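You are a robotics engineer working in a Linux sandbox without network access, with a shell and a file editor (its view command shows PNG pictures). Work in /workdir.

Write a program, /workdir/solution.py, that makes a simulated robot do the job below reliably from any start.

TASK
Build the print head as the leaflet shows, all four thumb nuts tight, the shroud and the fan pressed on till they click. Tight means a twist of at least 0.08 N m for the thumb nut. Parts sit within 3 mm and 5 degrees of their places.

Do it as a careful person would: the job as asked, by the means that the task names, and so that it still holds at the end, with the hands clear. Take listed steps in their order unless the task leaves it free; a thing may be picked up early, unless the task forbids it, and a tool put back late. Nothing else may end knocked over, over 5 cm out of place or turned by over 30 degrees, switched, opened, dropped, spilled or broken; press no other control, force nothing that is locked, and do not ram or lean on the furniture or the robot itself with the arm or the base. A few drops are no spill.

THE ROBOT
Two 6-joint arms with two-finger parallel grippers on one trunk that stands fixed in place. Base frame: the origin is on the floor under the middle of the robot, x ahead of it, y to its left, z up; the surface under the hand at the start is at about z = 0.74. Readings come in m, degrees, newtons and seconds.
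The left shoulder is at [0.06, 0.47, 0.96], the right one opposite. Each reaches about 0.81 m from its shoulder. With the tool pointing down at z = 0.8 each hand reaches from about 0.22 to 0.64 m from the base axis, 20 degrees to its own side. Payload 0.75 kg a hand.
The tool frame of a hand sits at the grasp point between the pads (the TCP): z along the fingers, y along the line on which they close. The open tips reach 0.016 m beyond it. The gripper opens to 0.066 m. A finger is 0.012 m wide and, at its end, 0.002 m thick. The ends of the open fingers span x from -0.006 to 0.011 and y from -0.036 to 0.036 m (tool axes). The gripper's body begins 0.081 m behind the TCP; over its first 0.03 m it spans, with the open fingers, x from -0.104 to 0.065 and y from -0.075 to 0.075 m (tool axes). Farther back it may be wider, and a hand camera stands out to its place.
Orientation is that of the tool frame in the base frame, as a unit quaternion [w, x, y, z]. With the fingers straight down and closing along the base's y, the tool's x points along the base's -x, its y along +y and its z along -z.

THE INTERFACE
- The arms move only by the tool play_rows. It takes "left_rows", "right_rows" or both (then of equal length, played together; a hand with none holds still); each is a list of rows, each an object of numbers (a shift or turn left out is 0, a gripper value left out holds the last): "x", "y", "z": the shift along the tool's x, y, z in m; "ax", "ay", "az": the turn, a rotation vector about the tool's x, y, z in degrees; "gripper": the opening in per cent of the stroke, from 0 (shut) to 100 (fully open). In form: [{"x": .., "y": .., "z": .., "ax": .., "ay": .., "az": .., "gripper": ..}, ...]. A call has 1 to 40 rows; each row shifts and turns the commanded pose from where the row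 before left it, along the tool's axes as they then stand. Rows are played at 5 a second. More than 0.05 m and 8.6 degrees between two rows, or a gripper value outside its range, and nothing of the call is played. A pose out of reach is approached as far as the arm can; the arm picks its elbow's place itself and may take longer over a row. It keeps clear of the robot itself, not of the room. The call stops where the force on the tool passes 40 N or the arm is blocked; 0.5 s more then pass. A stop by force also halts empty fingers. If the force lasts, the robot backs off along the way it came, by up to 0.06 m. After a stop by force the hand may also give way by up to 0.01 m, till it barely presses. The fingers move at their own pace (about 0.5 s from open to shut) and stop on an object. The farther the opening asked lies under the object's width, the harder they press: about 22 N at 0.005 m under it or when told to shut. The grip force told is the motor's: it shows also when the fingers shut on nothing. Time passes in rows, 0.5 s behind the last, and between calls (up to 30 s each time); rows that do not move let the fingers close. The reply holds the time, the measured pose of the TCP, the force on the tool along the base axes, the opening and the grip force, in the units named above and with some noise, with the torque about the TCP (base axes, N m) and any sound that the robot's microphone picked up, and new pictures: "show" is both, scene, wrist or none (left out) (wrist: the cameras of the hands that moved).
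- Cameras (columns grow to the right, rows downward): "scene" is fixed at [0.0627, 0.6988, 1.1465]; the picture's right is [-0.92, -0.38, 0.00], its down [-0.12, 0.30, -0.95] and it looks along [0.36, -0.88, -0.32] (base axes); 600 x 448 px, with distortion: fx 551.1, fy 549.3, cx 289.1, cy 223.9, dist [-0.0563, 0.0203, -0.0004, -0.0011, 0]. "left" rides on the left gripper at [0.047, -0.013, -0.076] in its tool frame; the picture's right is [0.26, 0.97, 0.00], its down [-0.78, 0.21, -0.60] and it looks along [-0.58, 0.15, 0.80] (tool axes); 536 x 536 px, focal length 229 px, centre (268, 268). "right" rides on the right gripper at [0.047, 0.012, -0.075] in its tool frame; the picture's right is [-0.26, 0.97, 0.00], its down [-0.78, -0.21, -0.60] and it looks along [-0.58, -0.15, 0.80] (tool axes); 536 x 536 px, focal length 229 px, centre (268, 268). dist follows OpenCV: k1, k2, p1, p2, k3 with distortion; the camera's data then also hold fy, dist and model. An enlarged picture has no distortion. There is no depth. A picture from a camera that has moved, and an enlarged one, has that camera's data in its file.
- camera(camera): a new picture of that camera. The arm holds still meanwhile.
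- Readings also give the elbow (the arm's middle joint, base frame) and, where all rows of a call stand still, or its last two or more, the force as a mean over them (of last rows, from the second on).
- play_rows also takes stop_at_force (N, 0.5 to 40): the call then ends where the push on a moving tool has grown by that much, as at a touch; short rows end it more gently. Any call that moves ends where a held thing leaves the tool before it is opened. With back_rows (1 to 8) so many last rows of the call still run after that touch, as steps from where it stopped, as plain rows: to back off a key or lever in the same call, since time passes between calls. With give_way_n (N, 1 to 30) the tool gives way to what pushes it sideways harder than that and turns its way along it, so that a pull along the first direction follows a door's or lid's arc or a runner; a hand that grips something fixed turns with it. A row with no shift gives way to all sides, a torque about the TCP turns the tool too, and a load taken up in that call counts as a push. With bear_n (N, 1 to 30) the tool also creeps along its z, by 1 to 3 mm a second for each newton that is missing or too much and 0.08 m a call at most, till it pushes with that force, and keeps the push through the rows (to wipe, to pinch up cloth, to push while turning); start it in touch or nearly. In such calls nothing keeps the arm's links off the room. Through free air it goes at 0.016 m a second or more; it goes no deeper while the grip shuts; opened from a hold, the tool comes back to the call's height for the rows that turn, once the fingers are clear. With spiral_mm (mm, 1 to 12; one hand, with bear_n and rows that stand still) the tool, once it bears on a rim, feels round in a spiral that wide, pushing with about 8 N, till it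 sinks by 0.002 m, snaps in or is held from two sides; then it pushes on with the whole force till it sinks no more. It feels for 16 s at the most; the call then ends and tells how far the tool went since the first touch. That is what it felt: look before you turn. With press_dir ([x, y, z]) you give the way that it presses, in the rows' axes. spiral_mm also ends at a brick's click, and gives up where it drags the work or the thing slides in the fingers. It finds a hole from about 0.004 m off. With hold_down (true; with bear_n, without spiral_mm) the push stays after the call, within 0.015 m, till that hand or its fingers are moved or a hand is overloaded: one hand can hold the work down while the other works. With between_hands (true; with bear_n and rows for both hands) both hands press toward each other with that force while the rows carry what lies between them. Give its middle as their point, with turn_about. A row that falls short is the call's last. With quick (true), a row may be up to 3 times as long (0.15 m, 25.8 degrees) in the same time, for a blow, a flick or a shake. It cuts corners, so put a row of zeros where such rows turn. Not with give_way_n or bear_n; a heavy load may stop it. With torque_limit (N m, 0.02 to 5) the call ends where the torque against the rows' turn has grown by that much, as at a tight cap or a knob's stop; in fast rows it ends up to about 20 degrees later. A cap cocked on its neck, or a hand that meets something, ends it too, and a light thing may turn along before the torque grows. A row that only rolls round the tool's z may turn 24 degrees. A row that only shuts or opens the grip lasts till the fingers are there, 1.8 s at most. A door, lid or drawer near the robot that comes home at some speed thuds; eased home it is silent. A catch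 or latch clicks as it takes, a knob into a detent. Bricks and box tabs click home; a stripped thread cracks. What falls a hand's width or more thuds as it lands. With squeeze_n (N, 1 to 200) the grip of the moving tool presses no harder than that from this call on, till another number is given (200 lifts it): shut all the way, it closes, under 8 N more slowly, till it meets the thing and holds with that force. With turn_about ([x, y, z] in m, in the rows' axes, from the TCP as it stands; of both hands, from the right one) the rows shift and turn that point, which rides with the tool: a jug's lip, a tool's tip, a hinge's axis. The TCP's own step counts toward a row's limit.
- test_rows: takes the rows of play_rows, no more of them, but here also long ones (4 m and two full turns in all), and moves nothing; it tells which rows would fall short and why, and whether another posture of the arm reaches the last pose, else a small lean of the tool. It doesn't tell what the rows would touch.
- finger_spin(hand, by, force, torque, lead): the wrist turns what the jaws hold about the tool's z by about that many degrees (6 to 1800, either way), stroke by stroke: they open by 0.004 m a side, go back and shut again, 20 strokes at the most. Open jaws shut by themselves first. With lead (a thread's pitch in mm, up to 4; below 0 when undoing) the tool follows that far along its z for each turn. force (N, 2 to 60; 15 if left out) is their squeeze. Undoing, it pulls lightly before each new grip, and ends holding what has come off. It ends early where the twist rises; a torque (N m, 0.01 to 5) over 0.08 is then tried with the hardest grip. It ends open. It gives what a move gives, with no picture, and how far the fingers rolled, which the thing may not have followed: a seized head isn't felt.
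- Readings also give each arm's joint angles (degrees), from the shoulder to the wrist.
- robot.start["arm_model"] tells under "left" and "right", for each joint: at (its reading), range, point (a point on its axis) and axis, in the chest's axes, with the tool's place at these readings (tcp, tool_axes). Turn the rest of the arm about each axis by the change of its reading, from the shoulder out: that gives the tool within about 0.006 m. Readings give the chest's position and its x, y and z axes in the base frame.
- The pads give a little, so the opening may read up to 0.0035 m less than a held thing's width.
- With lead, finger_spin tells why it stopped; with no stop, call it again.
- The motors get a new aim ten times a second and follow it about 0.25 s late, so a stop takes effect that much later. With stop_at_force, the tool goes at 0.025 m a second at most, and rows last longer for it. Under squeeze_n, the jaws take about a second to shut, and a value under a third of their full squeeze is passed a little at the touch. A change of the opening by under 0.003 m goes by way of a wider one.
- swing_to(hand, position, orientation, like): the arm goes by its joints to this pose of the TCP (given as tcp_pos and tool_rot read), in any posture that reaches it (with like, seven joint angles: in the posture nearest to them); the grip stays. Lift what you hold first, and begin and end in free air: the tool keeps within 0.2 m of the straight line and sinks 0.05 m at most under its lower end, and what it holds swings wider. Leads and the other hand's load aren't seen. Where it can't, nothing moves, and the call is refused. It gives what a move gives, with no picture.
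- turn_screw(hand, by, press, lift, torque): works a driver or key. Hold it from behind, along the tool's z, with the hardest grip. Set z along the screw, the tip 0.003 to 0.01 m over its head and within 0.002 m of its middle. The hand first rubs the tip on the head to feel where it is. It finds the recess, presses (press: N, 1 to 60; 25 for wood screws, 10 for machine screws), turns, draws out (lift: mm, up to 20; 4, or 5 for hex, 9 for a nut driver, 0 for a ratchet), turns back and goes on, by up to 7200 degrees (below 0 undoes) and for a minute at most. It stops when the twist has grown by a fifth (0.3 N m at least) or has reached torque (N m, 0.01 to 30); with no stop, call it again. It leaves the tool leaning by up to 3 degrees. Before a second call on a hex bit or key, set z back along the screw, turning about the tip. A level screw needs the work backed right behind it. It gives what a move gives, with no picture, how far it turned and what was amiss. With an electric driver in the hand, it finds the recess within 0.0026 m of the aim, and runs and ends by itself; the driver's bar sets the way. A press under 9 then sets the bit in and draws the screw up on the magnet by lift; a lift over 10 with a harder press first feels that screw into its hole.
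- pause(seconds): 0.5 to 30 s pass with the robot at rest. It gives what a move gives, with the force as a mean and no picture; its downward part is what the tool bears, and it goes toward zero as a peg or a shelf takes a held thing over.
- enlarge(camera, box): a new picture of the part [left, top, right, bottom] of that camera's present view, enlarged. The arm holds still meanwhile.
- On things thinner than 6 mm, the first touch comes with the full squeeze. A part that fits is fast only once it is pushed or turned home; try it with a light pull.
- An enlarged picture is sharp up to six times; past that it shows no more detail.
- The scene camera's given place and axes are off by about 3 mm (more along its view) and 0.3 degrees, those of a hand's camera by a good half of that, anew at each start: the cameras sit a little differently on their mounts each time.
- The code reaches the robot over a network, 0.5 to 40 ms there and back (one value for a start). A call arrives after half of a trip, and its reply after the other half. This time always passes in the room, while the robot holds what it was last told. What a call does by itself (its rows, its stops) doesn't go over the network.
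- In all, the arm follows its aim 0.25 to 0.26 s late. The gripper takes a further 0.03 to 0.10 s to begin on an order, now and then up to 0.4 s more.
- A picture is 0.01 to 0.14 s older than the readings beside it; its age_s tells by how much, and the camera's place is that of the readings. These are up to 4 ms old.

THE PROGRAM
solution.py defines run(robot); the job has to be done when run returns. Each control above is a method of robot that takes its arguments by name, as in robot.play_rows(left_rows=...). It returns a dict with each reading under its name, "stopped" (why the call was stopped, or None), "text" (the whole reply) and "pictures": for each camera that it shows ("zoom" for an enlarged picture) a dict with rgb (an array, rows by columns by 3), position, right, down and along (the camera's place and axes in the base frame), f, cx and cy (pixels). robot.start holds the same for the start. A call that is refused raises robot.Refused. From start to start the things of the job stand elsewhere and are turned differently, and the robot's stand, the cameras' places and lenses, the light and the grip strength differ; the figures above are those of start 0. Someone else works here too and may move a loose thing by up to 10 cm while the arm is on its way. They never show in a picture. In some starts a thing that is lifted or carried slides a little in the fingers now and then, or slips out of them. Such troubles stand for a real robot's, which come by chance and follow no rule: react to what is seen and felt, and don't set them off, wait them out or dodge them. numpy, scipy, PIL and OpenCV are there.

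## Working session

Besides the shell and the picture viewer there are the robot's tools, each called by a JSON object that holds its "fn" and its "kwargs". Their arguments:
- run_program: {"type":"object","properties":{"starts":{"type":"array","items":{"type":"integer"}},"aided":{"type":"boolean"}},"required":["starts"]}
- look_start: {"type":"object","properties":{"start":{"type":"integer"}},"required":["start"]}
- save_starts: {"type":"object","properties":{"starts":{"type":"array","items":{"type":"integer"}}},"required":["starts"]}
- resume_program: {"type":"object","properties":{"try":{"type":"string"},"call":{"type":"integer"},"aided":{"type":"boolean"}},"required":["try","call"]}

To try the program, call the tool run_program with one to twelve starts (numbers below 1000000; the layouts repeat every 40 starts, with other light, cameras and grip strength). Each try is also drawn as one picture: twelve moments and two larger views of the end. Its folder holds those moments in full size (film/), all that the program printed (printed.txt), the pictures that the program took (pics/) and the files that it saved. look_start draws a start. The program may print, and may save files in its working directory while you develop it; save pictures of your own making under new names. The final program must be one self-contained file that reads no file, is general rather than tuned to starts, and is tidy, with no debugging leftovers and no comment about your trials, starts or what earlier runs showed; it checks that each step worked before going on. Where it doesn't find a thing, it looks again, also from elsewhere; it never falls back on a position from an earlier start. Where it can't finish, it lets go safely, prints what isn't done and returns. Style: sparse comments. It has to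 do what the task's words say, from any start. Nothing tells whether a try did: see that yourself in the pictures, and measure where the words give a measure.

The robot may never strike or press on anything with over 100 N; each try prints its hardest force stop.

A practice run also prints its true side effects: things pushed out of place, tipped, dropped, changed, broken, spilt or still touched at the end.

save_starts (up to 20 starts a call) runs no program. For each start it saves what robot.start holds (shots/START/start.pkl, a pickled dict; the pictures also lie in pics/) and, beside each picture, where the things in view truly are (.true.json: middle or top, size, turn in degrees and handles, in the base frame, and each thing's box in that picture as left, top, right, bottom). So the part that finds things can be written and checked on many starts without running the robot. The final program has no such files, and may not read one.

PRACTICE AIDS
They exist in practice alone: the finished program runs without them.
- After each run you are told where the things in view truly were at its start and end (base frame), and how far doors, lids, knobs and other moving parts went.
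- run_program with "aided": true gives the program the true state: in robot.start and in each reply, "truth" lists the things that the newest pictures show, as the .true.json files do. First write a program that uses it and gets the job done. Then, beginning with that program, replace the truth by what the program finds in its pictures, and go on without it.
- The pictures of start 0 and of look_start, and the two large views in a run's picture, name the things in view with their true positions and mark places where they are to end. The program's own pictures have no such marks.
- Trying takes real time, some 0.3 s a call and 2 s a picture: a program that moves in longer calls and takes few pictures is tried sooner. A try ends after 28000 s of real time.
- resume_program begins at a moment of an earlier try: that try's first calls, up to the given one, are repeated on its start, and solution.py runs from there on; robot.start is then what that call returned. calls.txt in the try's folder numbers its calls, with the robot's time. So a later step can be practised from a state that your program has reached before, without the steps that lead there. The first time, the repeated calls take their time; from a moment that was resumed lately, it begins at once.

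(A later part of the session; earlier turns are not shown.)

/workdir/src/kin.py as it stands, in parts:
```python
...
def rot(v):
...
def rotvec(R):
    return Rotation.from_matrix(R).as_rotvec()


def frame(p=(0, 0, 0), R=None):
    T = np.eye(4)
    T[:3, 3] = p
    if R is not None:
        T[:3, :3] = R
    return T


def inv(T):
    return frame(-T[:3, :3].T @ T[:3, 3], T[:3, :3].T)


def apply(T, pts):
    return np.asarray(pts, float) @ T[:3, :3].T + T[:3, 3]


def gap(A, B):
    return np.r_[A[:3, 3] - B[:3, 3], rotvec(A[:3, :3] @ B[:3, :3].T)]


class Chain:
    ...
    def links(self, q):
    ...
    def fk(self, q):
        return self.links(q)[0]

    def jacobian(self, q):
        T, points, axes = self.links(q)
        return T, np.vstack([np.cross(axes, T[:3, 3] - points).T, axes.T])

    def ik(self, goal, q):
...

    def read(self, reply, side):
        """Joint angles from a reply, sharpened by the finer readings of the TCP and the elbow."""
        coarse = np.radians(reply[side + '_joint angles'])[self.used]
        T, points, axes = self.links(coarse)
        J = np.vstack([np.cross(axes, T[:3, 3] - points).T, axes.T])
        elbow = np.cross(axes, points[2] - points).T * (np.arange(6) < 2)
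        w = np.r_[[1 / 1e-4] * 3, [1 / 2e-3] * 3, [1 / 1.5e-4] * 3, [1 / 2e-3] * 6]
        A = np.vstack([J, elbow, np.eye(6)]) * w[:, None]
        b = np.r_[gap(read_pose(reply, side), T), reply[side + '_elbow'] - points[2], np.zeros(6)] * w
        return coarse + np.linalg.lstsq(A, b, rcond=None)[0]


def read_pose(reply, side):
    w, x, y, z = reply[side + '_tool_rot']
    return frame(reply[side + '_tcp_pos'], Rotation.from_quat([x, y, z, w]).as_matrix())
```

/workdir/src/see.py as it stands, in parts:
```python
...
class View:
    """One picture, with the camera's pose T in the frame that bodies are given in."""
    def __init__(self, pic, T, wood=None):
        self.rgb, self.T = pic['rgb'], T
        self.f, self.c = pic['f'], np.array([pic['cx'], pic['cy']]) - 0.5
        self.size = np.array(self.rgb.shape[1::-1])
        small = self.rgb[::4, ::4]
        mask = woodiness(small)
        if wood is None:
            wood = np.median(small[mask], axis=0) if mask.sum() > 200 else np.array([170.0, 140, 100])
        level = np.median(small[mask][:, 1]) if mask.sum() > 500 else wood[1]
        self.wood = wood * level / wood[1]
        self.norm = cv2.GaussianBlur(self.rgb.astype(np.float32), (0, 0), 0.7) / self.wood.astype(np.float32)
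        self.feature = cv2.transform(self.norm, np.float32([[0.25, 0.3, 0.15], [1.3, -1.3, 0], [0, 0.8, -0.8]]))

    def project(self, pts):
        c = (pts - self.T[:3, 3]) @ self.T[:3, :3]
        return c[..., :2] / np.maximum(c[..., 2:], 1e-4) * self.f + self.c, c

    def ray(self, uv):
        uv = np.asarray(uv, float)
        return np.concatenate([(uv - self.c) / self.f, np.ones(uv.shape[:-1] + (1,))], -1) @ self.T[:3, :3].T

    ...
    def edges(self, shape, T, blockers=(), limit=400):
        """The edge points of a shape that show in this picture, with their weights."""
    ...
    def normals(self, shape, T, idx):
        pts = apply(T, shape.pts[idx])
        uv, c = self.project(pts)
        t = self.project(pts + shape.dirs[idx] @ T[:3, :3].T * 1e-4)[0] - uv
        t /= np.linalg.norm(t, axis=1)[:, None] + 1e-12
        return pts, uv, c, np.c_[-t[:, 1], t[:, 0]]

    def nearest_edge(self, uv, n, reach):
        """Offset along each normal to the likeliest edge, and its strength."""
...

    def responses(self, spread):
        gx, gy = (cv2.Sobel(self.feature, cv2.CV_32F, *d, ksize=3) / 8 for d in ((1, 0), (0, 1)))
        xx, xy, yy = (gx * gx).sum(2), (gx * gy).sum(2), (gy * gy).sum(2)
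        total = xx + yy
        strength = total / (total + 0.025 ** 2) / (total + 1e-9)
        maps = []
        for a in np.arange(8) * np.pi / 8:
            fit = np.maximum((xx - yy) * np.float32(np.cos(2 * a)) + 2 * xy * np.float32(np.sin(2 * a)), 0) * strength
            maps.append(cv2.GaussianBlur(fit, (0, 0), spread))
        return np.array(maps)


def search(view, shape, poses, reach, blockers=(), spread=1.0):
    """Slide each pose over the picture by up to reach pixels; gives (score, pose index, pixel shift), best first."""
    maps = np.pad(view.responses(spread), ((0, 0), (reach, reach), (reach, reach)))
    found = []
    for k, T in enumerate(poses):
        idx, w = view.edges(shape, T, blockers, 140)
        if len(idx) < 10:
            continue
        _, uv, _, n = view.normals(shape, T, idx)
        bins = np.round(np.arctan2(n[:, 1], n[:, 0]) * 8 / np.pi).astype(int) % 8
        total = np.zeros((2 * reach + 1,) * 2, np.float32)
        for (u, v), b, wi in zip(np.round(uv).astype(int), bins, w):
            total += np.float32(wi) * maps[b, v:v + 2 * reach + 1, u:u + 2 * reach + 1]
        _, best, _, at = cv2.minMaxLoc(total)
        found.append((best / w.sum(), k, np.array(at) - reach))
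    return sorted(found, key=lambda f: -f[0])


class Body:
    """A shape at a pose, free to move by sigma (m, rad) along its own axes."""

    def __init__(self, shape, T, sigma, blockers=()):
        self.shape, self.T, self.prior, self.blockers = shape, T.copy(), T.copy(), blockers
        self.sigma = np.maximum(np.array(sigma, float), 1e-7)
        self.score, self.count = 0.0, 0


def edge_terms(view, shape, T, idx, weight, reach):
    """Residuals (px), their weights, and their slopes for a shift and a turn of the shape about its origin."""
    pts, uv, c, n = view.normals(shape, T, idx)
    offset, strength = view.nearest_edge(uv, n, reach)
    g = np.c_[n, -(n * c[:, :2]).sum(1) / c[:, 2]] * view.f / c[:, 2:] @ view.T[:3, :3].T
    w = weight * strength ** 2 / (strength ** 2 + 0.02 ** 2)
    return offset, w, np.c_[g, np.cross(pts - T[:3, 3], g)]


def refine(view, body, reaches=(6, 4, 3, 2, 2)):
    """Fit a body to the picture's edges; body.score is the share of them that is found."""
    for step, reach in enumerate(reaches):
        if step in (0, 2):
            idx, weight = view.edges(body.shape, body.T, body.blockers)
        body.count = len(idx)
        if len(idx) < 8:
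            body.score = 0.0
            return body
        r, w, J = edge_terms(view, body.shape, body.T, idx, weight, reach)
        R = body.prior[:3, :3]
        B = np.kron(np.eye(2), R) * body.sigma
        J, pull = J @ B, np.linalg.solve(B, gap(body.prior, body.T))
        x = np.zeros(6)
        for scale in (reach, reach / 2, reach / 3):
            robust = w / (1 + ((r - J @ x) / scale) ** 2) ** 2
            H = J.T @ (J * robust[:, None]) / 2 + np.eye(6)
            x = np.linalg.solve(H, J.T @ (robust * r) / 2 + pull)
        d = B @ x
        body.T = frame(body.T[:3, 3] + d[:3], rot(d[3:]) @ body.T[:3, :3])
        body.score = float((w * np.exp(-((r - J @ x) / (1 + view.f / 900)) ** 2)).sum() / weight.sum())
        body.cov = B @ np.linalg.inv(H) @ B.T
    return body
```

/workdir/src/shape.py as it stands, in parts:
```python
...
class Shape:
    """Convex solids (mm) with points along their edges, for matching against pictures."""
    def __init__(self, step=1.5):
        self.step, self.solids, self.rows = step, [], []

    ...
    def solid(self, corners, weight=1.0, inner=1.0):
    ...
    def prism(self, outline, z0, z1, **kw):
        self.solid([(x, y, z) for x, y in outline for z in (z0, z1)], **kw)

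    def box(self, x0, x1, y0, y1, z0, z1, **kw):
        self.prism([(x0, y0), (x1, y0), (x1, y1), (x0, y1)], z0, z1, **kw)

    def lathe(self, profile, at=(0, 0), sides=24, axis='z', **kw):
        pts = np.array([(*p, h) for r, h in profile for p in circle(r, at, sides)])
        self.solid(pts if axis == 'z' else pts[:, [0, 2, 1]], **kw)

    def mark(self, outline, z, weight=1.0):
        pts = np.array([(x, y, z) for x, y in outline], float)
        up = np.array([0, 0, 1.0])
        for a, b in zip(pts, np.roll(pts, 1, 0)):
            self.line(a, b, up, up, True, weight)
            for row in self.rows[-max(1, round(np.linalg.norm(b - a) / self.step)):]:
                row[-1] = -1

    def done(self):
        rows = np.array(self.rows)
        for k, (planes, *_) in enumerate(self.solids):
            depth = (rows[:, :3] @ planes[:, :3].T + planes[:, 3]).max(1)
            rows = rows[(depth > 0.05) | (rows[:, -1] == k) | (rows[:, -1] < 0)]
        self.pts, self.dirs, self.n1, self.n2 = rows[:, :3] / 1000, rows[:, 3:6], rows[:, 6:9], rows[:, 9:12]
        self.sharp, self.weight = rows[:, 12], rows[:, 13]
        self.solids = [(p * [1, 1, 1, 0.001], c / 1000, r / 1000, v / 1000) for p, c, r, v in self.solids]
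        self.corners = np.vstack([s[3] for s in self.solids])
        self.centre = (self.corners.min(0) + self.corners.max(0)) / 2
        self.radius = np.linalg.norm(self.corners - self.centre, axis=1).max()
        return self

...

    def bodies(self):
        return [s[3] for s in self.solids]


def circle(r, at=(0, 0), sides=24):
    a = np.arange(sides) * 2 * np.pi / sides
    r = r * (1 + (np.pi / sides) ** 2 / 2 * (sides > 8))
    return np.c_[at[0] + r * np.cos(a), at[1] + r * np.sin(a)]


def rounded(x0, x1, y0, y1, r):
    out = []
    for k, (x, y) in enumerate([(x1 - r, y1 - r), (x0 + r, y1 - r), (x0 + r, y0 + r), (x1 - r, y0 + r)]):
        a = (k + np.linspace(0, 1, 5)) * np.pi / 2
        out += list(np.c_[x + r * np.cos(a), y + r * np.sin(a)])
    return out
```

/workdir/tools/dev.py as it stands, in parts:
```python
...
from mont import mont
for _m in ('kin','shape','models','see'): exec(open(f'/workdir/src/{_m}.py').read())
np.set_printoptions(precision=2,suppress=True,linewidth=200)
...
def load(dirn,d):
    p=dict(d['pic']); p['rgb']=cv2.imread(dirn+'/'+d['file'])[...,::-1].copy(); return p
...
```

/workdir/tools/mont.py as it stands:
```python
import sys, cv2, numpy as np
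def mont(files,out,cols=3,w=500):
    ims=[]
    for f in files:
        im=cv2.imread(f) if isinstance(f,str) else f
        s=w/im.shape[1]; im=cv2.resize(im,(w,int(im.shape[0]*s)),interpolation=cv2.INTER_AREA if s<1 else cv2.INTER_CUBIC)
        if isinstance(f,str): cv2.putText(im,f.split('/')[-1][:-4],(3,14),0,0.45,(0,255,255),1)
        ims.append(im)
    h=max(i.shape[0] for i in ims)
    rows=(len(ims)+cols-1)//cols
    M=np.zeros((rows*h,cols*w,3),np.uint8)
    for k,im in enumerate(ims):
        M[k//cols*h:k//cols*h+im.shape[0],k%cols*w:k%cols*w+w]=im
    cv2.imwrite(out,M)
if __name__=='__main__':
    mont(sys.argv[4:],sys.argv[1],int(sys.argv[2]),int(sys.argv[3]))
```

{"fn": "run_program", "kwargs": {"starts": [0]}}

```text
start 0: the program ran to its end; ended at 101 s after 93 calls; force stops 0; side effects: none; picture: runs/007_start0/film.png
truly, at the start (base frame, m): carriage plate middle [0.445, -0.043, 0.76], turned -86.0 degrees; round spacer middle [0.537, -0.117, 0.744], turned 172.0 degrees; carriage wheel middle [0.318, -0.034, 0.745], turned -101.0 degrees; round spacer middle [0.305, 0.084, 0.744], turned -10.0 degrees; carriage wheel middle [0.33, 0.032, 0.745], turned 40.0 degrees; hex spacer middle [0.445, 0.201, 0.744], turned -169.0 degrees; carriage wheel middle [0.573, -0.312, 0.745], turned 93.0 degrees; hex spacer middle [0.364, -0.03, 0.744], turned -70.0 degrees; carriage wheel middle [0.499, -0.299, 0.745], turned 24.0 degrees; hot end mount middle [0.551, 0.09, 0.753], turned -101.0 degrees; hot end middle [0.369, 0.099, 0.751], turned -56.0 degrees; thumb nut middle [0.571, -0.043, 0.745], turned 142.0 degrees; thumb nut middle [0.605, -0.195, 0.745], turned 30.0 degrees; thumb nut middle [0.362, -0.221, 0.745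], turned 172.0 degrees; thumb nut middle [0.414, -0.201, 0.745], turned -3.0 degrees; fan shroud middle [0.499, -0.192, 0.755], turned 91.0 degrees
truly, at the end (base frame, m): carriage plate middle [0.445, -0.043, 0.76], turned -86.0 degrees; round spacer middle [0.537, -0.117, 0.744], turned 172.0 degrees; carriage wheel middle [0.318, -0.034, 0.745], turned -101.0 degrees; round spacer middle [0.305, 0.084, 0.744], turned -10.0 degrees; carriage wheel middle [0.33, 0.032, 0.745], turned 40.0 degrees; hex spacer middle [0.445, 0.201, 0.744], turned -169.0 degrees; carriage wheel middle [0.573, -0.312, 0.745], turned 93.0 degrees; hex spacer middle [0.364, -0.03, 0.744], turned -70.0 degrees; carriage wheel middle [0.499, -0.299, 0.745], turned 24.0 degrees; hot end mount middle [0.551, 0.09, 0.753], turned -101.0 degrees; hot end middle [0.369, 0.099, 0.751], turned -56.0 degrees; thumb nut middle [0.571, -0.043, 0.745], turned 142.0 degrees; thumb nut middle [0.605, -0.195, 0.745], turned 30.0 degrees; thumb nut middle [0.362, -0.221, 0.745], turned 172.0 degrees; thumb nut middle [0.414, -0.201, 0.745], turned -3.0 degrees; fan shroud middle [0.499, -0.192, 0.755], turned 91.0 degrees
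```

```bash
cd /workdir; python3 - <<'EOF'
import pickle,numpy as np,glob
np.set_printoptions(precision=2,suppress=True,linewidth=200,floatmode='fixed')
L=pickle.load(open(sorted(glob.glob('runs/*/log.pkl'))[-1],'rb'))
for a,b in zip(L[:36],L[1:37]): print(b[0],'dq',b[2]-a[2],'lag',b[1]-b[2])
R=L[37:]
for n in range(3):
    for k in range(6):
        X=np.array([r[1]-r[2] for r in R[n*18+k:n*18+18:6]]); print(R[n*18+k][0],X.mean(0),X.std(0))
EOF
```

```text
fine dq [ 0.01  0.02 -0.02  0.01  0.01  0.00] lag [ 0.16 -0.11 -0.91  0.29  0.22 -0.00]
fine dq [ 0.10  0.21 -0.12 -0.05 -0.08  0.11] lag [ 0.11 -0.27 -0.85  0.39  0.35 -0.06]
fine dq [ 0.18 -0.02 -0.00  0.03  0.04  0.19] lag [-0.03 -0.20 -0.89  0.41  0.36 -0.20]
fine dq [ 0.00  0.00 -0.01  0.01 -0.01  0.00] lag [ 0.02 -0.15 -0.94  0.45  0.42 -0.15]
fine dq [ 0.03  0.21 -0.28  0.48  0.28 -0.09] lag [ 0.04 -0.32 -0.70  0.02  0.19 -0.01]
fine dq [ 0.00  0.00 -0.01  0.01 -0.01  0.00] lag [ 0.08 -0.27 -0.75  0.07  0.26  0.04]
fine dq [ 0.05  0.02 -0.05  0.09 -0.04  0.06] lag [ 0.08 -0.24 -0.75  0.03  0.35  0.03]
fine dq [ 0.01  0.00 -0.02  0.01 -0.01  0.00] lag [ 0.13 -0.19 -0.78  0.07  0.41  0.08]
fine dq [ 0.04  0.03 -0.05 -0.02 -0.04  0.07] lag [ 0.14 -0.17 -0.77  0.13  0.50  0.06]
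fine dq [ 0.20  0.03  0.02 -0.15 -0.05  0.17] lag [-0.01 -0.15 -0.85  0.33  0.61 -0.07]
fine dq [-0.01  0.42 -0.51  0.30  0.67 -0.08] lag [ 0.05 -0.52 -0.39  0.08 -0.02  0.06]
fine dq [ 0.00  0.00  0.02  0.01 -0.01  0.00] lag [ 0.09 -0.47 -0.45  0.11  0.05  0.11]
fine dq [ 0.01  0.01  0.01  0.02 -0.03  0.00] lag [ 0.13 -0.43 -0.51  0.15  0.12  0.16]
fine dq [ 0.00  0.00  0.02  0.01 -0.01  0.00] lag [ 0.18 -0.38 -0.58  0.18  0.18  0.21]
fine dq [ 0.15 -0.02  0.08 -0.10 -0.12  0.14] lag [ 0.08 -0.31 -0.71  0.34  0.35  0.12]
fine dq [ 0.00  0.00  0.02  0.01 -0.01  0.00] lag [ 0.12 -0.27 -0.77  0.38  0.41  0.17]
wait dq [ 0.00 -0.00  0.03  0.01 -0.03  0.00] lag [ 0.12 -0.26 -0.80  0.36  0.44  0.17]
wait dq [ 0.00  0.00  0.01 -0.00 -0.02 -0.00] lag [ 0.12 -0.27 -0.81  0.36  0.46  0.17]
wait dq [ 0.00  0.01  0.01  0.01 -0.00  0.00] lag [ 0.11 -0.27 -0.82  0.35  0.47  0.17]
pre dq [-1.02 -0.65  1.25 -0.77 -0.97 -1.05] lag [-0.17 -2.62 -0.27 -0.18 -0.07 -0.27]
fine dq [-0.01 -0.08  0.09 -0.08 -0.00  0.01] lag [-0.21 -2.59 -0.31 -0.15 -0.11 -0.33]
fine dq [-0.11 -0.19  0.27  0.03 -0.28 -0.06] lag [-0.15 -2.45 -0.53 -0.23  0.12 -0.32]
fine dq [-0.16  0.02 -0.08  0.11  0.09 -0.15] lag [-0.04 -2.52 -0.41 -0.39 -0.03 -0.23]
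fine dq [-0.06 -0.01  0.02 -0.15  0.01 -0.06] lag [-0.03 -2.56 -0.38 -0.29 -0.09 -0.22]
fine dq [-0.04 -0.01 -0.04 -0.07  0.04 -0.01] lag [-0.04 -2.61 -0.28 -0.26 -0.18 -0.26]
fine dq [-0.03 -0.01 -0.02 -0.21  0.05 -0.25] lag [-0.06 -2.64 -0.21 -0.11 -0.28 -0.06]
fine dq [-0.05 -0.05  0.03  0.09 -0.02 -0.09] lag [-0.06 -2.65 -0.19 -0.25 -0.31 -0.02]
fine dq [-0.11  0.03 -0.08 -0.02  0.10 -0.10] lag [-0.01 -2.72 -0.05 -0.28 -0.46  0.03]
fine dq [-0.00 -0.01 -0.01 -0.03  0.03  0.01] lag [-0.05 -2.76  0.01 -0.29 -0.54 -0.02]
fine dq [ 0.05 -0.21  0.42 -0.52 -0.59  0.04] lag [-0.15 -2.60 -0.36  0.18  0.01 -0.11]
fine dq [-0.03 -0.17  0.20  0.06 -0.22  0.05] lag [-0.17 -2.48 -0.51  0.06  0.18 -0.22]
fine dq [-0.01 -0.02  0.00 -0.01  0.05 -0.00] lag [-0.22 -2.51 -0.46  0.03  0.08 -0.27]
fine dq [-0.17 -0.01 -0.11  0.08  0.19 -0.15] lag [-0.10 -2.55 -0.31 -0.11 -0.16 -0.17]
fine dq [-0.11 -0.07  0.08  0.08 -0.08 -0.12] lag [-0.04 -2.53 -0.34 -0.24 -0.13 -0.10]
fine dq [-0.04 -0.12  0.21 -0.16 -0.22 -0.04] lag [-0.05 -2.46 -0.50 -0.13  0.04 -0.11]
fine dq [-0.00 -0.00 -0.01 -0.18  0.04 -0.05] lag [-0.10 -2.51 -0.44 -0.00 -0.06 -0.11]
rev1 [ 0.08  0.12 -1.42  0.23  0.64  0.07] [0.09 0.09 0.15 0.14 0.20 0.18]
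on1 [ 0.12  0.21 -1.54  0.22  0.72  0.19] [0.07 0.02 0.03 0.18 0.04 0.11]
on1 [ 0.13 -0.03 -1.22  0.30  0.59  0.07] [0.04 0.11 0.18 0.14 0.10 0.23]
rev1 [-0.16 -2.56 -0.54 -0.25  0.01 -0.27] [0.12 0.10 0.24 0.02 0.23 0.19]
on1 [-0.10 -2.44 -0.65 -0.23  0.12 -0.02] [0.07 0.13 0.34 0.13 0.20 0.12]
on1 [-0.17 -2.65 -0.36 -0.16 -0.13 -0.32] [0.02 0.14 0.24 0.05 0.12 0.10]
rev3 [ 0.13  0.08 -1.44  0.22  0.65  0.29] [0.04 0.17 0.28 0.08 0.16 0.19]
on3 [ 0.17 -0.04 -1.17  0.20  0.36  0.14] [0.04 0.10 0.15 0.15 0.13 0.10]
on3 [ 0.19  0.18 -1.50  0.10  0.73  0.22] [0.02 0.03 0.09 0.14 0.10 0.13]
rev3 [-0.16 -2.53 -0.55 -0.10  0.05 -0.07] [0.10 0.13 0.25 0.11 0.09 0.13]
on3 [-0.10 -2.34 -0.76 -0.20  0.20 -0.13] [0.07 0.14 0.29 0.19 0.23 0.09]
on3 [-0.08 -2.35 -0.75 -0.24  0.22 -0.02] [0.07 0.08 0.11 0.07 0.21 0.01]
rev8 [ 0.13  0.43 -1.89  0.28  0.76  0.36] [0.06 0.12 0.25 0.09 0.17 0.10]
on8 [ 0.09  0.43 -1.88  0.24  0.78  0.15] [0.08 0.30 0.51 0.20 0.37 0.06]
on8 [ 0.16  0.55 -2.06  0.11  0.86  0.28] [0.05 0.29 0.40 0.06 0.24 0.05]
rev8 [-0.18 -1.83 -1.47 -0.10  0.53 -0.21] [0.09 0.30 0.49 0.14 0.26 0.15]
on8 [-0.09 -1.85 -1.55 -0.22  0.56 -0.05] [0.03 0.38 0.52 0.13 0.28 0.09]
on8 [-0.05 -1.91 -1.39 -0.27  0.26  0.03] [0.09 0.28 0.42 0.13 0.19 0.11]
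```

```bash
cd /workdir; cat > src/models.py <<'EOF'

POSTS = np.array([(-40, 30), (40, 30), (-40, -30), (40, -30)])
POST_TOP = 0.0383


def plate_shape():
    s = Shape(2.5)
    s.prism(rounded(-54, 54, -44, 44, 5.8), 0, 3, inner=0.3)
    s.box(-16, 16, 34.5, 43, 3, 11.7)
    for at in POSTS:
        s.lathe([(2.5, 3), (2.5, 36.8), (1.2, POST_TOP * 1000)], at, 12, inner=0)
    s.colours = [('dark', [(x, y, 3) for x in (-45, -20, 0, 20, 45) for y in (-35, -12, 12)]),
                 ('red', [(x, 39, 11.7) for x in (-10, 0, 10)])]
    return s


def spacer_shape(radius, sides, colour):
    s = Shape(1.5)
    s.lathe([(radius, 0), (radius, 9)], sides=sides)
    s.mark(circle(2.8), 9, 0.7)
    s.colours = [(colour, [(*p, 9) for p in circle(4.5, sides=8)])]
    return s


def wheel_shape():
    s = Shape(2)
    s.lathe([(9.9, 0), (12, 2.2), (12, 7.8), (9.9, 10)], inner=0)
    s.mark(circle(8), 10)
    s.mark(circle(3.1), 10, 0.4)
    s.colours = [('dark', [(*p, 9.5) for p in circle(10.2, sides=8)]), ('grey', [(*p, 10) for p in circle(5.6, sides=8)])]
    return s


def nut_shape():
    s = Shape(2)
    s.lathe([(9.7, 0), (9.7, 10)], weight=0.6)
    s.mark(circle(4.3), 10, 1.5)
    s.colours = [('blue', [(*p, 10) for p in circle(7, sides=8)])]
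    return s


def mount_shape():
    s = Shape(2.5)
    s.prism(rounded(-52, 52, 20, 40, 3), 0, 4, inner=0.4)
    s.prism(rounded(-52, 52, -40, -20, 3), 0, 4, inner=0.4)
    s.box(-23, 23, -22, 22, 0, 4, inner=0.4)
    for at in POSTS:
        s.mark(circle(2.9, at, 16), 4)
    rail = [(11.3, 4), (14.7, 4), (11.3, 12.8), (14.7, 12.8), (12.3, 14.5), (13.7, 14.5)]
    for k in (-1, 1):
        s.solid([(k * x, y, z) for y in (-8, 19) for x, z in rail], weight=0.3, inner=0.5)
        s.solid([(k * x, y, z) for z, d in ((4, 0), (23, 0), (25.4, 1.2))
                 for x in (6.2 + d, 16.8) for y in (24 + d, 29 - d)], weight=0.3)
    s.box(-6.2, 6.2, 24, 29, 4, 9, weight=0)
    s.colours = [('orange', [(x, y, 4) for x in (-48, -28, 0, 28, 48) for y in (-34, -25, 35)] + [(19, 0, 4), (-19, 0, 4)])]
    return s


def hotend_shape():
    s = Shape(2)
    s.box(-11, 11, -10.8, 15, 0, 22, inner=0.3, weight=0.6)
    s.solid([(x * (10 - 0.8 * (i != 0)), -20.75 + y * (6.25 - 0.8 * (i != 1)), 11 + z * (7.5 - 0.8 * (i != 2)))
             for x in (-1, 1) for y in (-1, 1) for z in (-1, 1) for i in range(3)], inner=0)
    for r0, r1, y0, y1, weight, inner in [(0.5, 2.6, -34, -31.2, 0.5, 0), (3.8, 3.8, -31.2, -27, 0.5, 0), (8, 8, 15, 20.2, 0.5, 0.3),
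                                          (6, 6, 20.2, 26.2, 0.5, 0), (8, 8, 26.2, 30, 0.7, 0.3), (3.2, 3.2, 30, 34, 1, 0)]:
        s.lathe([(r0, y0), (r1, y1)], (0, 11), 16, 'y', weight=weight, inner=inner)
    s.colours = [('red', [(x, y, 18.5) for x in (-6, 0, 6) for y in (-23, -19)]),
                 ('grey', [(x, y, 22) for x in (-6, 0, 6) for y in (-6, 2, 10)])]
    return s


def shroud_shape():
    s = Shape(2.5)
    s.box(-23, 23, -23, 23, 23, 26, inner=0.5)
    s.mark(circle(14, sides=32), 26)
    for k in (-1, 1):
        s.box(k * 15, k * 20, -23, 23, 0, 23, inner=0.4)
        for j in (-1, 1):
            s.box(k * 20.6, k * 23, j * 12.3, j * 23, 26, 31, inner=0.3)
            s.box(k * 12.3, k * 23, j * 20.6, j * 23, 26, 31, inner=0.3)
    s.colours = [('teal', [(*p, 26) for p in circle(18, sides=12)])]
    return s


def fan_shape():
    s = Shape(2.5)
    s.prism(rounded(-20, 20, -20, 20, 3), 0, 10, inner=0.4)
    s.mark(circle(9, sides=32), 10)
    s.mark(circle(18.4, sides=32), 10, 0.3)
    for k in (-1, 1):
        for j in (-1, 1):
            s.mark(circle(1.6, (16 * k, 16 * j), 10), 10, 0.3)
    s.colours = [('dark', [(*p, 10) for p in circle(16, sides=12)]), ('light', [(*p, 10) for p in circle(5, sides=6)])]
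    return s


def finger_shape(k):
    s = Shape(2)
    tip = [(x, y, 16) for x in (-1.3, 8.5) for y in (0.2, 2.3)]
    root = [(21.4, 4.8, -40), (-19.7, 4.8, -40), (21.1, 22, -40), (-18, 22, -40)]
    s.solid([(x, k * y, z) for x, y, z in tip + root], inner=0)
    bow = [(21, -40), (29, -47), (31.5, -54), (30, -61), (24, -68), (21, -95), (-26, -95), (-26, -57), (-19, -40)]
    s.solid([(x, k * y, z) for x, z in bow for y in (4.5 - (z + 40) * 0.08, 25)], weight=0)
    return s


def palm_shape():
    s = Shape(8)
    s.box(-30, 30, -75, 75, -200, -81)
    s.box(25, 65, -28, 28, -111, -66)
    s.box(-112, -25, -28, 28, -165, -81)
    return s


SHAPES = {name: s.done() for name, s in {
    'plate': plate_shape(), 'round': spacer_shape(6, 24, 'grey'), 'hex': spacer_shape(6.9, 6, 'brass'),
    'wheel': wheel_shape(), 'nut': nut_shape(), 'mount': mount_shape(), 'hotend': hotend_shape(),
    'shroud': shroud_shape(), 'fan': fan_shape(), 'finger+': finger_shape(1), 'finger-': finger_shape(-1),
    'palm': palm_shape()}.items()}

EOF
python3 - <<'EOF'
s=open('/workdir/src/shape.py').read()
s=s.replace("self.step, self.solids, self.rows = step, [], []","self.step, self.solids, self.rows, self.colours = step, [], [], []")
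s=s.replace('''    def bodies(self):
        return [s[3] for s in self.solids]
''','''    def distance(self, pts, within=0.02):
        """A lower bound of the distance from the nearest of the points to this shape."""
        least = within
        for planes, centre, radius, _ in self.solids:
            near = pts[((pts - centre) ** 2).sum(1) < (radius + within) ** 2]
            if len(near):
                least = min(least, (near @ planes[:, :3].T + planes[:, 3]).max(1).min())
        return least


def clearance(a, Ta, b, Tb, within=0.02):
    M = inv(Ta) @ Tb
    if np.linalg.norm(apply(M, b.centre) - a.centre) > a.radius + b.radius + within:
        return within
    return min(a.distance(apply(M, b.pts), within), b.distance(apply(inv(M), a.pts), within))
''')
open('/workdir/src/shape.py','w').write(s)
s=open('/workdir/src/see.py').read()
i=s.index("class Body:")
s=s[:i]+'''class Body:
    """A shape at a pose, with the covariance of that pose (shift and turn about its origin)."""

    def __init__(self, shape, T, cov, blockers=()):
        self.shape, self.T, self.prior, self.blockers = shape, T.copy(), T.copy(), blockers
        self.root = np.linalg.cholesky(cov + 1e-12 * np.eye(6))
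        self.score, self.count = 0.0, 0


def spread(sigma, T=np.eye(4)):
    B = np.kron(np.eye(2), T[:3, :3]) * sigma
    return B @ B.T


def edge_terms(view, shape, T, idx, weight, reach):
    """Residuals (px), their weights, and their slopes for a shift and a turn of the shape about its origin."""
    pts, uv, c, n = view.normals(shape, T, idx)
    offset, strength = view.nearest_edge(uv, n, reach)
    g = np.c_[n, -(n * c[:, :2]).sum(1) / c[:, 2]] * view.f / c[:, 2:] @ view.T[:3, :3].T
    w = weight * strength ** 2 / (strength ** 2 + 0.02 ** 2)
    return offset, w, np.c_[g, np.cross(pts - T[:3, 3], g)]


def refine(view, body, reaches=(5, 4, 3, 2, 2)):
    """Fit a body to the picture's edges; body.score is the share of them that is found."""
    for step, reach in enumerate(reaches):
        if step in (0, 2):
            idx, weight = view.edges(body.shape, body.T, body.blockers)
        body.count = len(idx)
        if len(idx) < 8:
            body.score = 0.0
            return body
        r, w, slopes = edge_terms(view, body.shape, body.T, idx, weight, reach)
        J, pull = slopes @ body.root, np.linalg.solve(body.root, gap(body.prior, body.T))
        x = np.zeros(6)
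        for scale in (reach, reach / 2, reach / 3):
            robust = w / (1 + ((r - J @ x) / scale) ** 2) ** 2
            x = np.linalg.solve(J.T @ (J * robust[:, None]) + np.eye(6), J.T @ (robust * r) + pull)
        d = body.root @ x
        body.T = frame(body.T[:3, 3] + d[:3], rot(d[3:]) @ body.T[:3, :3])
        r = r - J @ x
    body.score = float((w * np.exp(-(r / (1 + view.f / 900)) ** 2)).sum() / weight.sum())
    body.info, body.pull = slopes.T @ (slopes * robust[:, None]), slopes.T @ (robust * r)
    body.surprise = float((np.linalg.solve(body.root, gap(body.T, body.prior)) ** 2).sum())
    return body


def locate(view, shape, T, cov, blockers=(), turns=(0,)):
    """The best fit of a shape near the pose T."""
    centre = apply(T, shape.centre)
    uv, c = view.project(centre)
    sway = np.sqrt(np.linalg.eigvalsh(cov[:3, :3])[-1]) * view.f / max(c[2], 0.05)
    starts = [T]
    if sway > 1.2 or len(turns) > 1:
        poses = [T @ frame(R=rot([0, 0, a])) for a in turns]
        found = search(view, shape, poses, int(np.clip(3 * sway + 2, 4, 60)), blockers, 1 + view.f / 900)
        for _, k, shift in found[:3]:
            starts.append(frame(view.ray(uv + shift) * c[2] + view.T[:3, 3] - centre) @ poses[k])
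    fits = []
    for start in starts:
        body = Body(shape, T, cov, blockers)
        body.T = start
        fits.append(refine(view, body))
    return max(fits, key=lambda b: b.score and b.score - 0.003 * b.surprise)

'''
s=s.replace("def responses(self, spread):","def responses(self, blur):").replace("(0, 0), spread))","(0, 0), blur))").replace("blockers=(), spread=1.0):","blockers=(), blur=1.0):").replace("view.responses(spread)","view.responses(blur)")
s=s.replace('''    def responses(self, blur):
''','''    def responses(self, blur):
        if blur in self.maps:
            return self.maps[blur]
''').replace("        return np.array(maps)","        self.maps[blur] = np.array(maps)\n        return self.maps[blur]").replace("self.rgb, self.T = pic['rgb'], T","self.rgb, self.T, self.maps = pic['rgb'], T, {}")
open('/workdir/src/see.py','w').write(s)
EOF
cat > src/arm.py <<'EOF'

TABLE = 0.74
STROKE = 0.066
DOWN = np.diag([-1.0, 1, -1])
UP = np.array([0, 0, 1.0])


def shifted(T, d):
    return frame(d) @ T


def turned(yaw):
    return frame(R=rot([0, 0, yaw]))


def heading(T):
    return np.arctan2(T[1, 0], T[0, 0])


def hand_parts(T, width):
    return [(SHAPES['finger+'], T @ frame([0, width / 2, 0])), (SHAPES['finger-'], T @ frame([0, -width / 2, 0]))]


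class Filter:
    """A Kalman filter over the errors of both arms and the places of the parts."""

    def __init__(self):
        self.x, self.P = np.zeros(0), np.zeros((0, 0))

    def add(self, mean, sigma):
        n = len(self.x)
        self.x = np.r_[self.x, mean]
        self.P = np.pad(self.P, (0, len(mean)))
        self.P[n:, n:] = np.diag(np.square(sigma))
        return slice(n, len(self.x))

    def reset(self, at, mean, sigma):
        self.x[at], self.P[at], self.P[:, at] = mean, 0, 0
        self.loosen(at, sigma)

    def loosen(self, at, sigma):
        self.P[at, at] += np.diag(np.square(sigma))

    def fade(self, at, keep, sigma):
        self.x[at] *= keep
        self.P[at] *= keep
        self.P[:, at] *= keep
        self.loosen(at, sigma * np.sqrt(1 - keep ** 2))

    def update(self, H, info, pull):
        PH = self.P @ H.T
        K = PH @ np.linalg.inv(np.eye(len(H)) + info @ H @ PH)
        self.x += K @ pull
        self.P -= K @ info @ PH.T
        self.P = (self.P + self.P.T) / 2


class Arm:
    """One arm: where its hand truly is, and moves that make up for the joints' friction."""

    SLACK = np.radians([0.12, 1.08, 0.28, 0.2, 0.22, 0.15])
    SAG = np.radians([0, -1.3, -0.6, 0, 0.1, 0])
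    LOCAL = np.r_[[0.0009] * 3, [0.004] * 3]

    def __init__(self, robot, side, filt):
        self.robot, self.side, self.filt = robot, side, filt
        self.chain = Chain(robot.start, side)
        self.sign = 1 if side == 'left' else -1
        self.shoulder = self.chain.points[1]
        self.reply, self.q = robot.start, self.chain.read(robot.start, side)
        self.slack, self.q_seen = np.zeros(6), self.q
        self.q_mid = self.chain.ik(frame([0.42, 0.18 * self.sign, TABLE + 0.06], rot([0, 0, -0.7 * self.sign]) @ DOWN), self.q)
        self.mid, self.J_mid = self.chain.jacobian(self.q_mid)
        self.offsets = filt.add(np.zeros(6), np.radians([0.7, 0.7, 1.2, 2.5, 2.5, 3]))
        self.shift = filt.add(np.zeros(3), [0.004] * 3)
        self.mounting = filt.add(np.zeros(6), [0.0008] * 3 + [0.003] * 3)
        self.local = filt.add(np.zeros(6), self.LOCAL)
        pic = robot.start['pictures'][side]
        axes = Rotation.from_matrix(np.array([pic['right'], pic['down'], pic['along']]).T).as_matrix()
        self.eye = inv(read_pose(robot.start, side)) @ frame(pic['position'], axes)
        self.wood, self.held, self.parked = None, None, False

    @property
    def width(self):
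        return self.reply[self.side + '_grip_width']

    @property
    def force(self):
        return np.array(self.reply.get(self.side + '_mean force', self.reply[self.side + '_force']))

    def model(self):
        x = self.filt.x
        dq, local, mount = x[self.offsets], x[self.local], x[self.mounting]
        shift = x[self.shift] + local[:3] + self.mid[:3, 3] - self.chain.fk(self.q_mid + dq)[:3, 3]
        return dq, shift, rot(local[3:]), frame(mount[:3], rot(mount[3:]))

    def pose(self, q=None):
        dq, shift, R, mount = self.model()
        T = self.chain.fk((self.q if q is None else q) + dq)
        return frame(T[:3, 3] + shift, R @ T[:3, :3]) @ mount

    def slopes(self, point):
        """How the hand's true pose, taken at a point, changes with the filter's state."""
        T, J = self.chain.jacobian(self.q + self.filt.x[self.offsets])
        H = np.zeros((6, len(self.filt.x)))
        H[:, self.offsets] = J
        H[:3, self.offsets] -= self.J_mid[:3]
        H[:3, self.shift] = np.eye(3)
        H[:, self.mounting] = np.kron(np.eye(2), T[:3, :3])
        H[:, self.local] = np.eye(6)
        H[:3] += np.cross(H[3:].T, point - T[:3, 3]).T
        return H

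    def solve(self, goal, margin=0.0):
        """Joint readings that bring the hand to a true pose, or None."""
        dq, shift, R, mount = self.model()
        T = goal @ inv(mount)
        q = self.chain.closed_ik(frame(T[:3, 3] - shift, R.T @ T[:3, :3]), margin)
        if q is None:
            return None
        q = q - dq
        q[5] = (q[5] + np.pi) % (2 * np.pi) - np.pi
        room = np.minimum(q - self.chain.limits[:, 0], self.chain.limits[:, 1] - q)
        return q if room.min() > 0.03 + 10 * margin else None

    def take(self, reply, sent=None):
        q = self.chain.read(reply, self.side)
        moved = q - self.q
        slack = self.slack + (0 if sent is None else sent) - moved
        slid = np.abs(moved) > np.radians(0.5)
        way = moved if sent is None else slack
        slack = np.where(slid, np.sign(way) * np.minimum(np.abs(way), self.SLACK), slack)
        self.slack = np.clip(slack, -self.SLACK - 0.006, self.SLACK + 0.006)
        self.reply, self.q = reply, q
        return reply

    def play(self, rows, **kw):
        return self.robot.play_rows(**{self.side + '_rows': rows}, **kw)

    def follow(self, path, grip=None, **kw):
        """Go through joint readings, one to a row; each joint is led by its dead band."""
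        slack, last = self.slack.copy(), self.q
        aims = [self.q + self.SAG + slack]
        for q in path:
            going = np.abs(q - last) > np.radians(0.03)
            slack = np.where(going, np.sign(q - last) * self.SLACK, slack)
            last = np.where(going, q, last)
            aims.append(last + self.SAG + slack)
        rows, ends = [], []
        for a, b in zip(aims, aims[1:]):
            e = gap(self.chain.fk(b), self.chain.fk(a))
            n = int(max(np.linalg.norm(e[:3]) / 0.046, np.linalg.norm(e[3:]) / 0.145)) + 1
            for i in range(n):
                p, q = a + (b - a) * i / n, a + (b - a) * (i + 1) / n
                D = inv(self.chain.fk(p)) @ self.chain.fk(q)
                rows.append(dict(zip(('x', 'y', 'z', 'ax', 'ay', 'az'), np.r_[D[:3, 3], np.degrees(rotvec(D[:3, :3]))].tolist())))
                ends.append(q)
        if grip is not None:
            rows[0]['gripper'] = float(np.clip(grip / STROKE * 100, 0, 100))
        aim = aims[0]
        for i in range(0, len(rows), 40):
            reply = self.play(rows[i:i + 40], **kw)
            end = ends[min(i + 40, len(rows)) - 1]
            self.take(reply, None if reply['stopped'] else end - aim)
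            aim = end
            if reply['stopped']:
                print('  STOP', self.side, reply['stopped'])  #DBG
                break
        self.parked = False
        return not reply['stopped']

    def line(self, goal, step=0.015, start=None):
        """Joint readings along a straight line to a true pose."""
        start = self.pose() if start is None else start
        e = gap(goal, start)
        n = int(max(np.linalg.norm(e[:3]) / step, np.linalg.norm(e[3:]) / 0.12)) + 1
        path = [self.solve(frame(start[:3, 3] + e[:3] * t, rot(e[3:] * t) @ start[:3, :3])) for t in np.arange(1, n + 1) / n]
        return [q for q in path if q is not None]

    def move(self, goal, step=0.015, **kw):
        path = self.line(goal, step)
        return bool(path) and self.follow(path, **kw)

    def miss(self, goal, point):
        now = self.pose()
        return np.r_[apply(goal, point) - apply(now, point), gap(goal, now)[3:]]

    def nudge(self, goal, point, **kw):
        """One small correction; the point's place counts for more than the hand's lean."""
        T, J = self.chain.jacobian(self.q)
        J[:3] += np.cross(J[3:].T, T[:3, :3] @ point).T
        w = np.r_[1 / 2e-4, 1 / 2e-4, 1 / 4e-4, 1 / 0.008, 1 / 0.008, 1 / 0.003]
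        A = np.vstack([J * w[:, None], np.diag([250, 150, 100, 100, 100, 60])])
        dq = np.linalg.lstsq(A, np.r_[self.miss(goal, point) * w, np.zeros(6)], rcond=None)[0]
        return self.follow([self.q + dq], **kw)

    def settle(self, goal, point, across=0.0007, height=0.001, lean=0.02, tries=6):
        for _ in range(tries):
            e = self.miss(goal, point)
            print('    settle', (e * [1e3, 1e3, 1e3, 57.3, 57.3, 57.3]).round(2))  #DBG
            if np.hypot(*e[:2]) < across and abs(e[2]) < height and np.abs(e[3:]).max() < lean:
                return True
            if np.abs(e[:3]).max() > 0.003 or np.abs(e[3:]).max() > lean:
                self.move(goal)
            else:
                self.nudge(goal, point)
        return False

    def jaws(self, width, rows=1, **kw):
        return self.take(self.play([{'gripper': float(np.clip(width / STROKE * 100, 0, 100))}] * rows, **kw), np.zeros(6))

    def picture(self, box=None):
        if box is None:
            pic = self.reply.get('pictures', {}).get(self.side) or self.robot.camera(camera=self.side)['pictures'][self.side]
        else:
            pic = self.robot.enlarge(camera=self.side, box=[int(v) for v in box])['pictures']['zoom']
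        e = gap(self.chain.fk(self.q), self.chain.fk(self.q_seen))
        keep = np.exp(-np.linalg.norm(e[:3]) / 0.15 - np.linalg.norm(e[3:]) / 2 - 0.01)
        self.filt.fade(self.local, keep, self.LOCAL)
        self.q_seen = self.q
        view = View(pic, self.pose() @ self.eye, self.wood)
        if self.wood is None and box is None:
            self.wood = view.wood
        return view

    def box_around(self, points, least=80):
        """A square of the hand's picture that holds points given in the hand's frame."""
        c = apply(inv(self.eye), points)
        pic = self.robot.start['pictures'][self.side]
        uv = c[:, :2] / c[:, 2:] * pic['f'] + [pic['cx'], pic['cy']]
        size = np.array(pic['rgb'].shape[1::-1])
        half = min(max(least / 2, np.ptp(uv, axis=0).max() / 2 + 10), size.min() / 2)
        mid = np.clip((uv.min(0) + uv.max(0)) / 2, half, size - half)
        return np.r_[mid - half, mid + half]

    def blockers(self, T=None, margin=0.001):
        T = self.pose() if T is None else T
        out = [(shape, F, margin) for shape, F in hand_parts(T, self.width)]
        if self.held:
            out.append((self.held.shape, T @ self.held.grip, 0.0015))
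        return out

    def fit_fingers(self, views):
        """Find how the camera truly sits to the fingers, from pictures of the open hand."""
        tips = Shape.joined([(shape, T) for shape, T in hand_parts(np.eye(4), STROKE)])
        tips.weight = tips.weight * (tips.pts[:, 2] > -0.025)
        fits = []
        for view in views:
            T, view.T = view.T, self.eye
            tries = []
            for z in (-0.004, 0, 0.004):
                for x, y in ((0, 0), (0.002, 0), (-0.002, 0), (0, 0.002), (0, -0.002)):
                    body = Body(tips, np.eye(4), spread([0.003] * 3 + [0.001] * 3))
                    body.T = frame([x - z / 2, y, z])
                    tries.append(refine(view, body))
            fits.append(max(tries, key=lambda b: b.score))
            view.T = T
        best = max(b.score for b in fits)
        error = np.median([gap(b.T, np.eye(4)) for b in fits if b.score > best - 0.1], axis=0)
        print('fingers', self.side, [round(b.score, 2) for b in fits], (np.array([b.T[:3, 3] for b in fits]) * 1000).round(1).tolist())  #DBG
        self.eye = inv(frame(error[:3], rot(error[3:]))) @ self.eye

EOF
python3 - <<'EOF'
s=open('/workdir/src/shape.py').read()
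s=s.replace('''        self.corners = np.vstack([s[3] for s in self.solids])
''','''        return self.measured()

    @staticmethod
    def joined(pieces):
        s = Shape()
        s.pts = np.vstack([apply(T, p.pts) for p, T in pieces])
        s.dirs, s.n1, s.n2 = (np.vstack([getattr(p, k) @ T[:3, :3].T for p, T in pieces]) for k in ('dirs', 'n1', 'n2'))
        s.sharp, s.weight = (np.concatenate([getattr(p, k) for p, _ in pieces]) for k in ('sharp', 'weight'))
        s.solids = [(planes @ inv(T), apply(T, c), r, apply(T, v)) for p, T in pieces for planes, c, r, v in p.solids]
        s.colours = [(name, apply(T, np.array(at) / 1000) * 1000) for p, T in pieces for name, at in p.colours]
        return s.measured()

    def measured(self):
        self.corners = np.vstack([s[3] for s in self.solids])
''')
open('/workdir/src/shape.py','w').write(s)
s=open('/workdir/src/kin.py').read()
s=s.replace('''    def read(self, reply, side):''','''    def closed_ik(self, goal, margin):
        """The elbow-up posture with an unrolled forearm; None where the wrist is out of reach."""
        S, E, W = self.points[[1, 2, 4]]
        upper, fore = np.linalg.norm(E - S), np.linalg.norm(W - E)
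        to = goal[:3, 3] - goal[:3, 2] * np.linalg.norm(self.home[:3, 3] - W) - S
        if not 0.2 < np.linalg.norm(to) < upper + fore - 0.004 - margin:
            return None

        def angles(v):
            d = np.linalg.norm(v)
            lift = np.arcsin(v[2] / d) + np.arccos((upper ** 2 + d * d - fore ** 2) / (2 * upper * d))
            return np.array([np.arctan2(v[1], v[0]) * self.axes[0, 2], -lift, -np.arccos((upper ** 2 + fore ** 2 - d * d) / (2 * upper * fore))])

        q = self.q0.copy()
        q[:3] += angles(to) - angles(W - S)
        q[3] = 0
        T, _, axes = self.links(q)
        for j, k in ((4, 2), (5, 0)):
            a, b = (v - axes[j] * (v @ axes[j]) for v in (T[:3, k], goal[:3, k]))
            q[j] += np.arctan2(axes[j] @ np.cross(a, b), a @ b)
            T, _, axes = self.links(q)
        q = self.ik(goal, q)
        return q if np.abs(gap(goal, self.fk(q))).max() < 1e-4 else None

    def read(self, reply, side):''')
open('/workdir/src/kin.py','w').write(s)
s=open('/workdir/tools/dev.py').read()
s=s.replace("('kin','shape','models','see')","('kin','shape','models','see','arm')")
open('/workdir/tools/dev.py','w').write(s)
EOF
cat > /tmp/t.py <<'EOF'
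import sys; sys.path.insert(0,'/workdir/tools')
from dev import *
import time
class R: start=pickle.load(open('shots/3/start.pkl','rb'))
f=Filter()
for h in('left','right'):
    a=Arm(R,h,f); rng=np.random.default_rng(0); t=time.time(); bad=0
    for i in range(200):
        q=np.radians([rng.uniform(0,80),rng.uniform(10,65),rng.uniform(30,120),rng.uniform(-25,25),rng.uniform(20,100),rng.uniform(-170,170)])
        s=a.solve(a.pose(q))
        if s is None or np.abs(s-q).max()>1e-3: bad+=1; print(np.degrees(q),None if s is None else np.degrees(s))
    print(bad,(time.time()-t)/200,np.degrees(a.q_mid))
EOF
python3 /tmp/t.py | tail
```

```text
0 0.0018681716918945313 [38.84 34.32 91.27  0.   54.45 -1.31]
0 0.0018895280361175537 [38.86 34.33 91.24 -0.01 54.47 -1.29]
```

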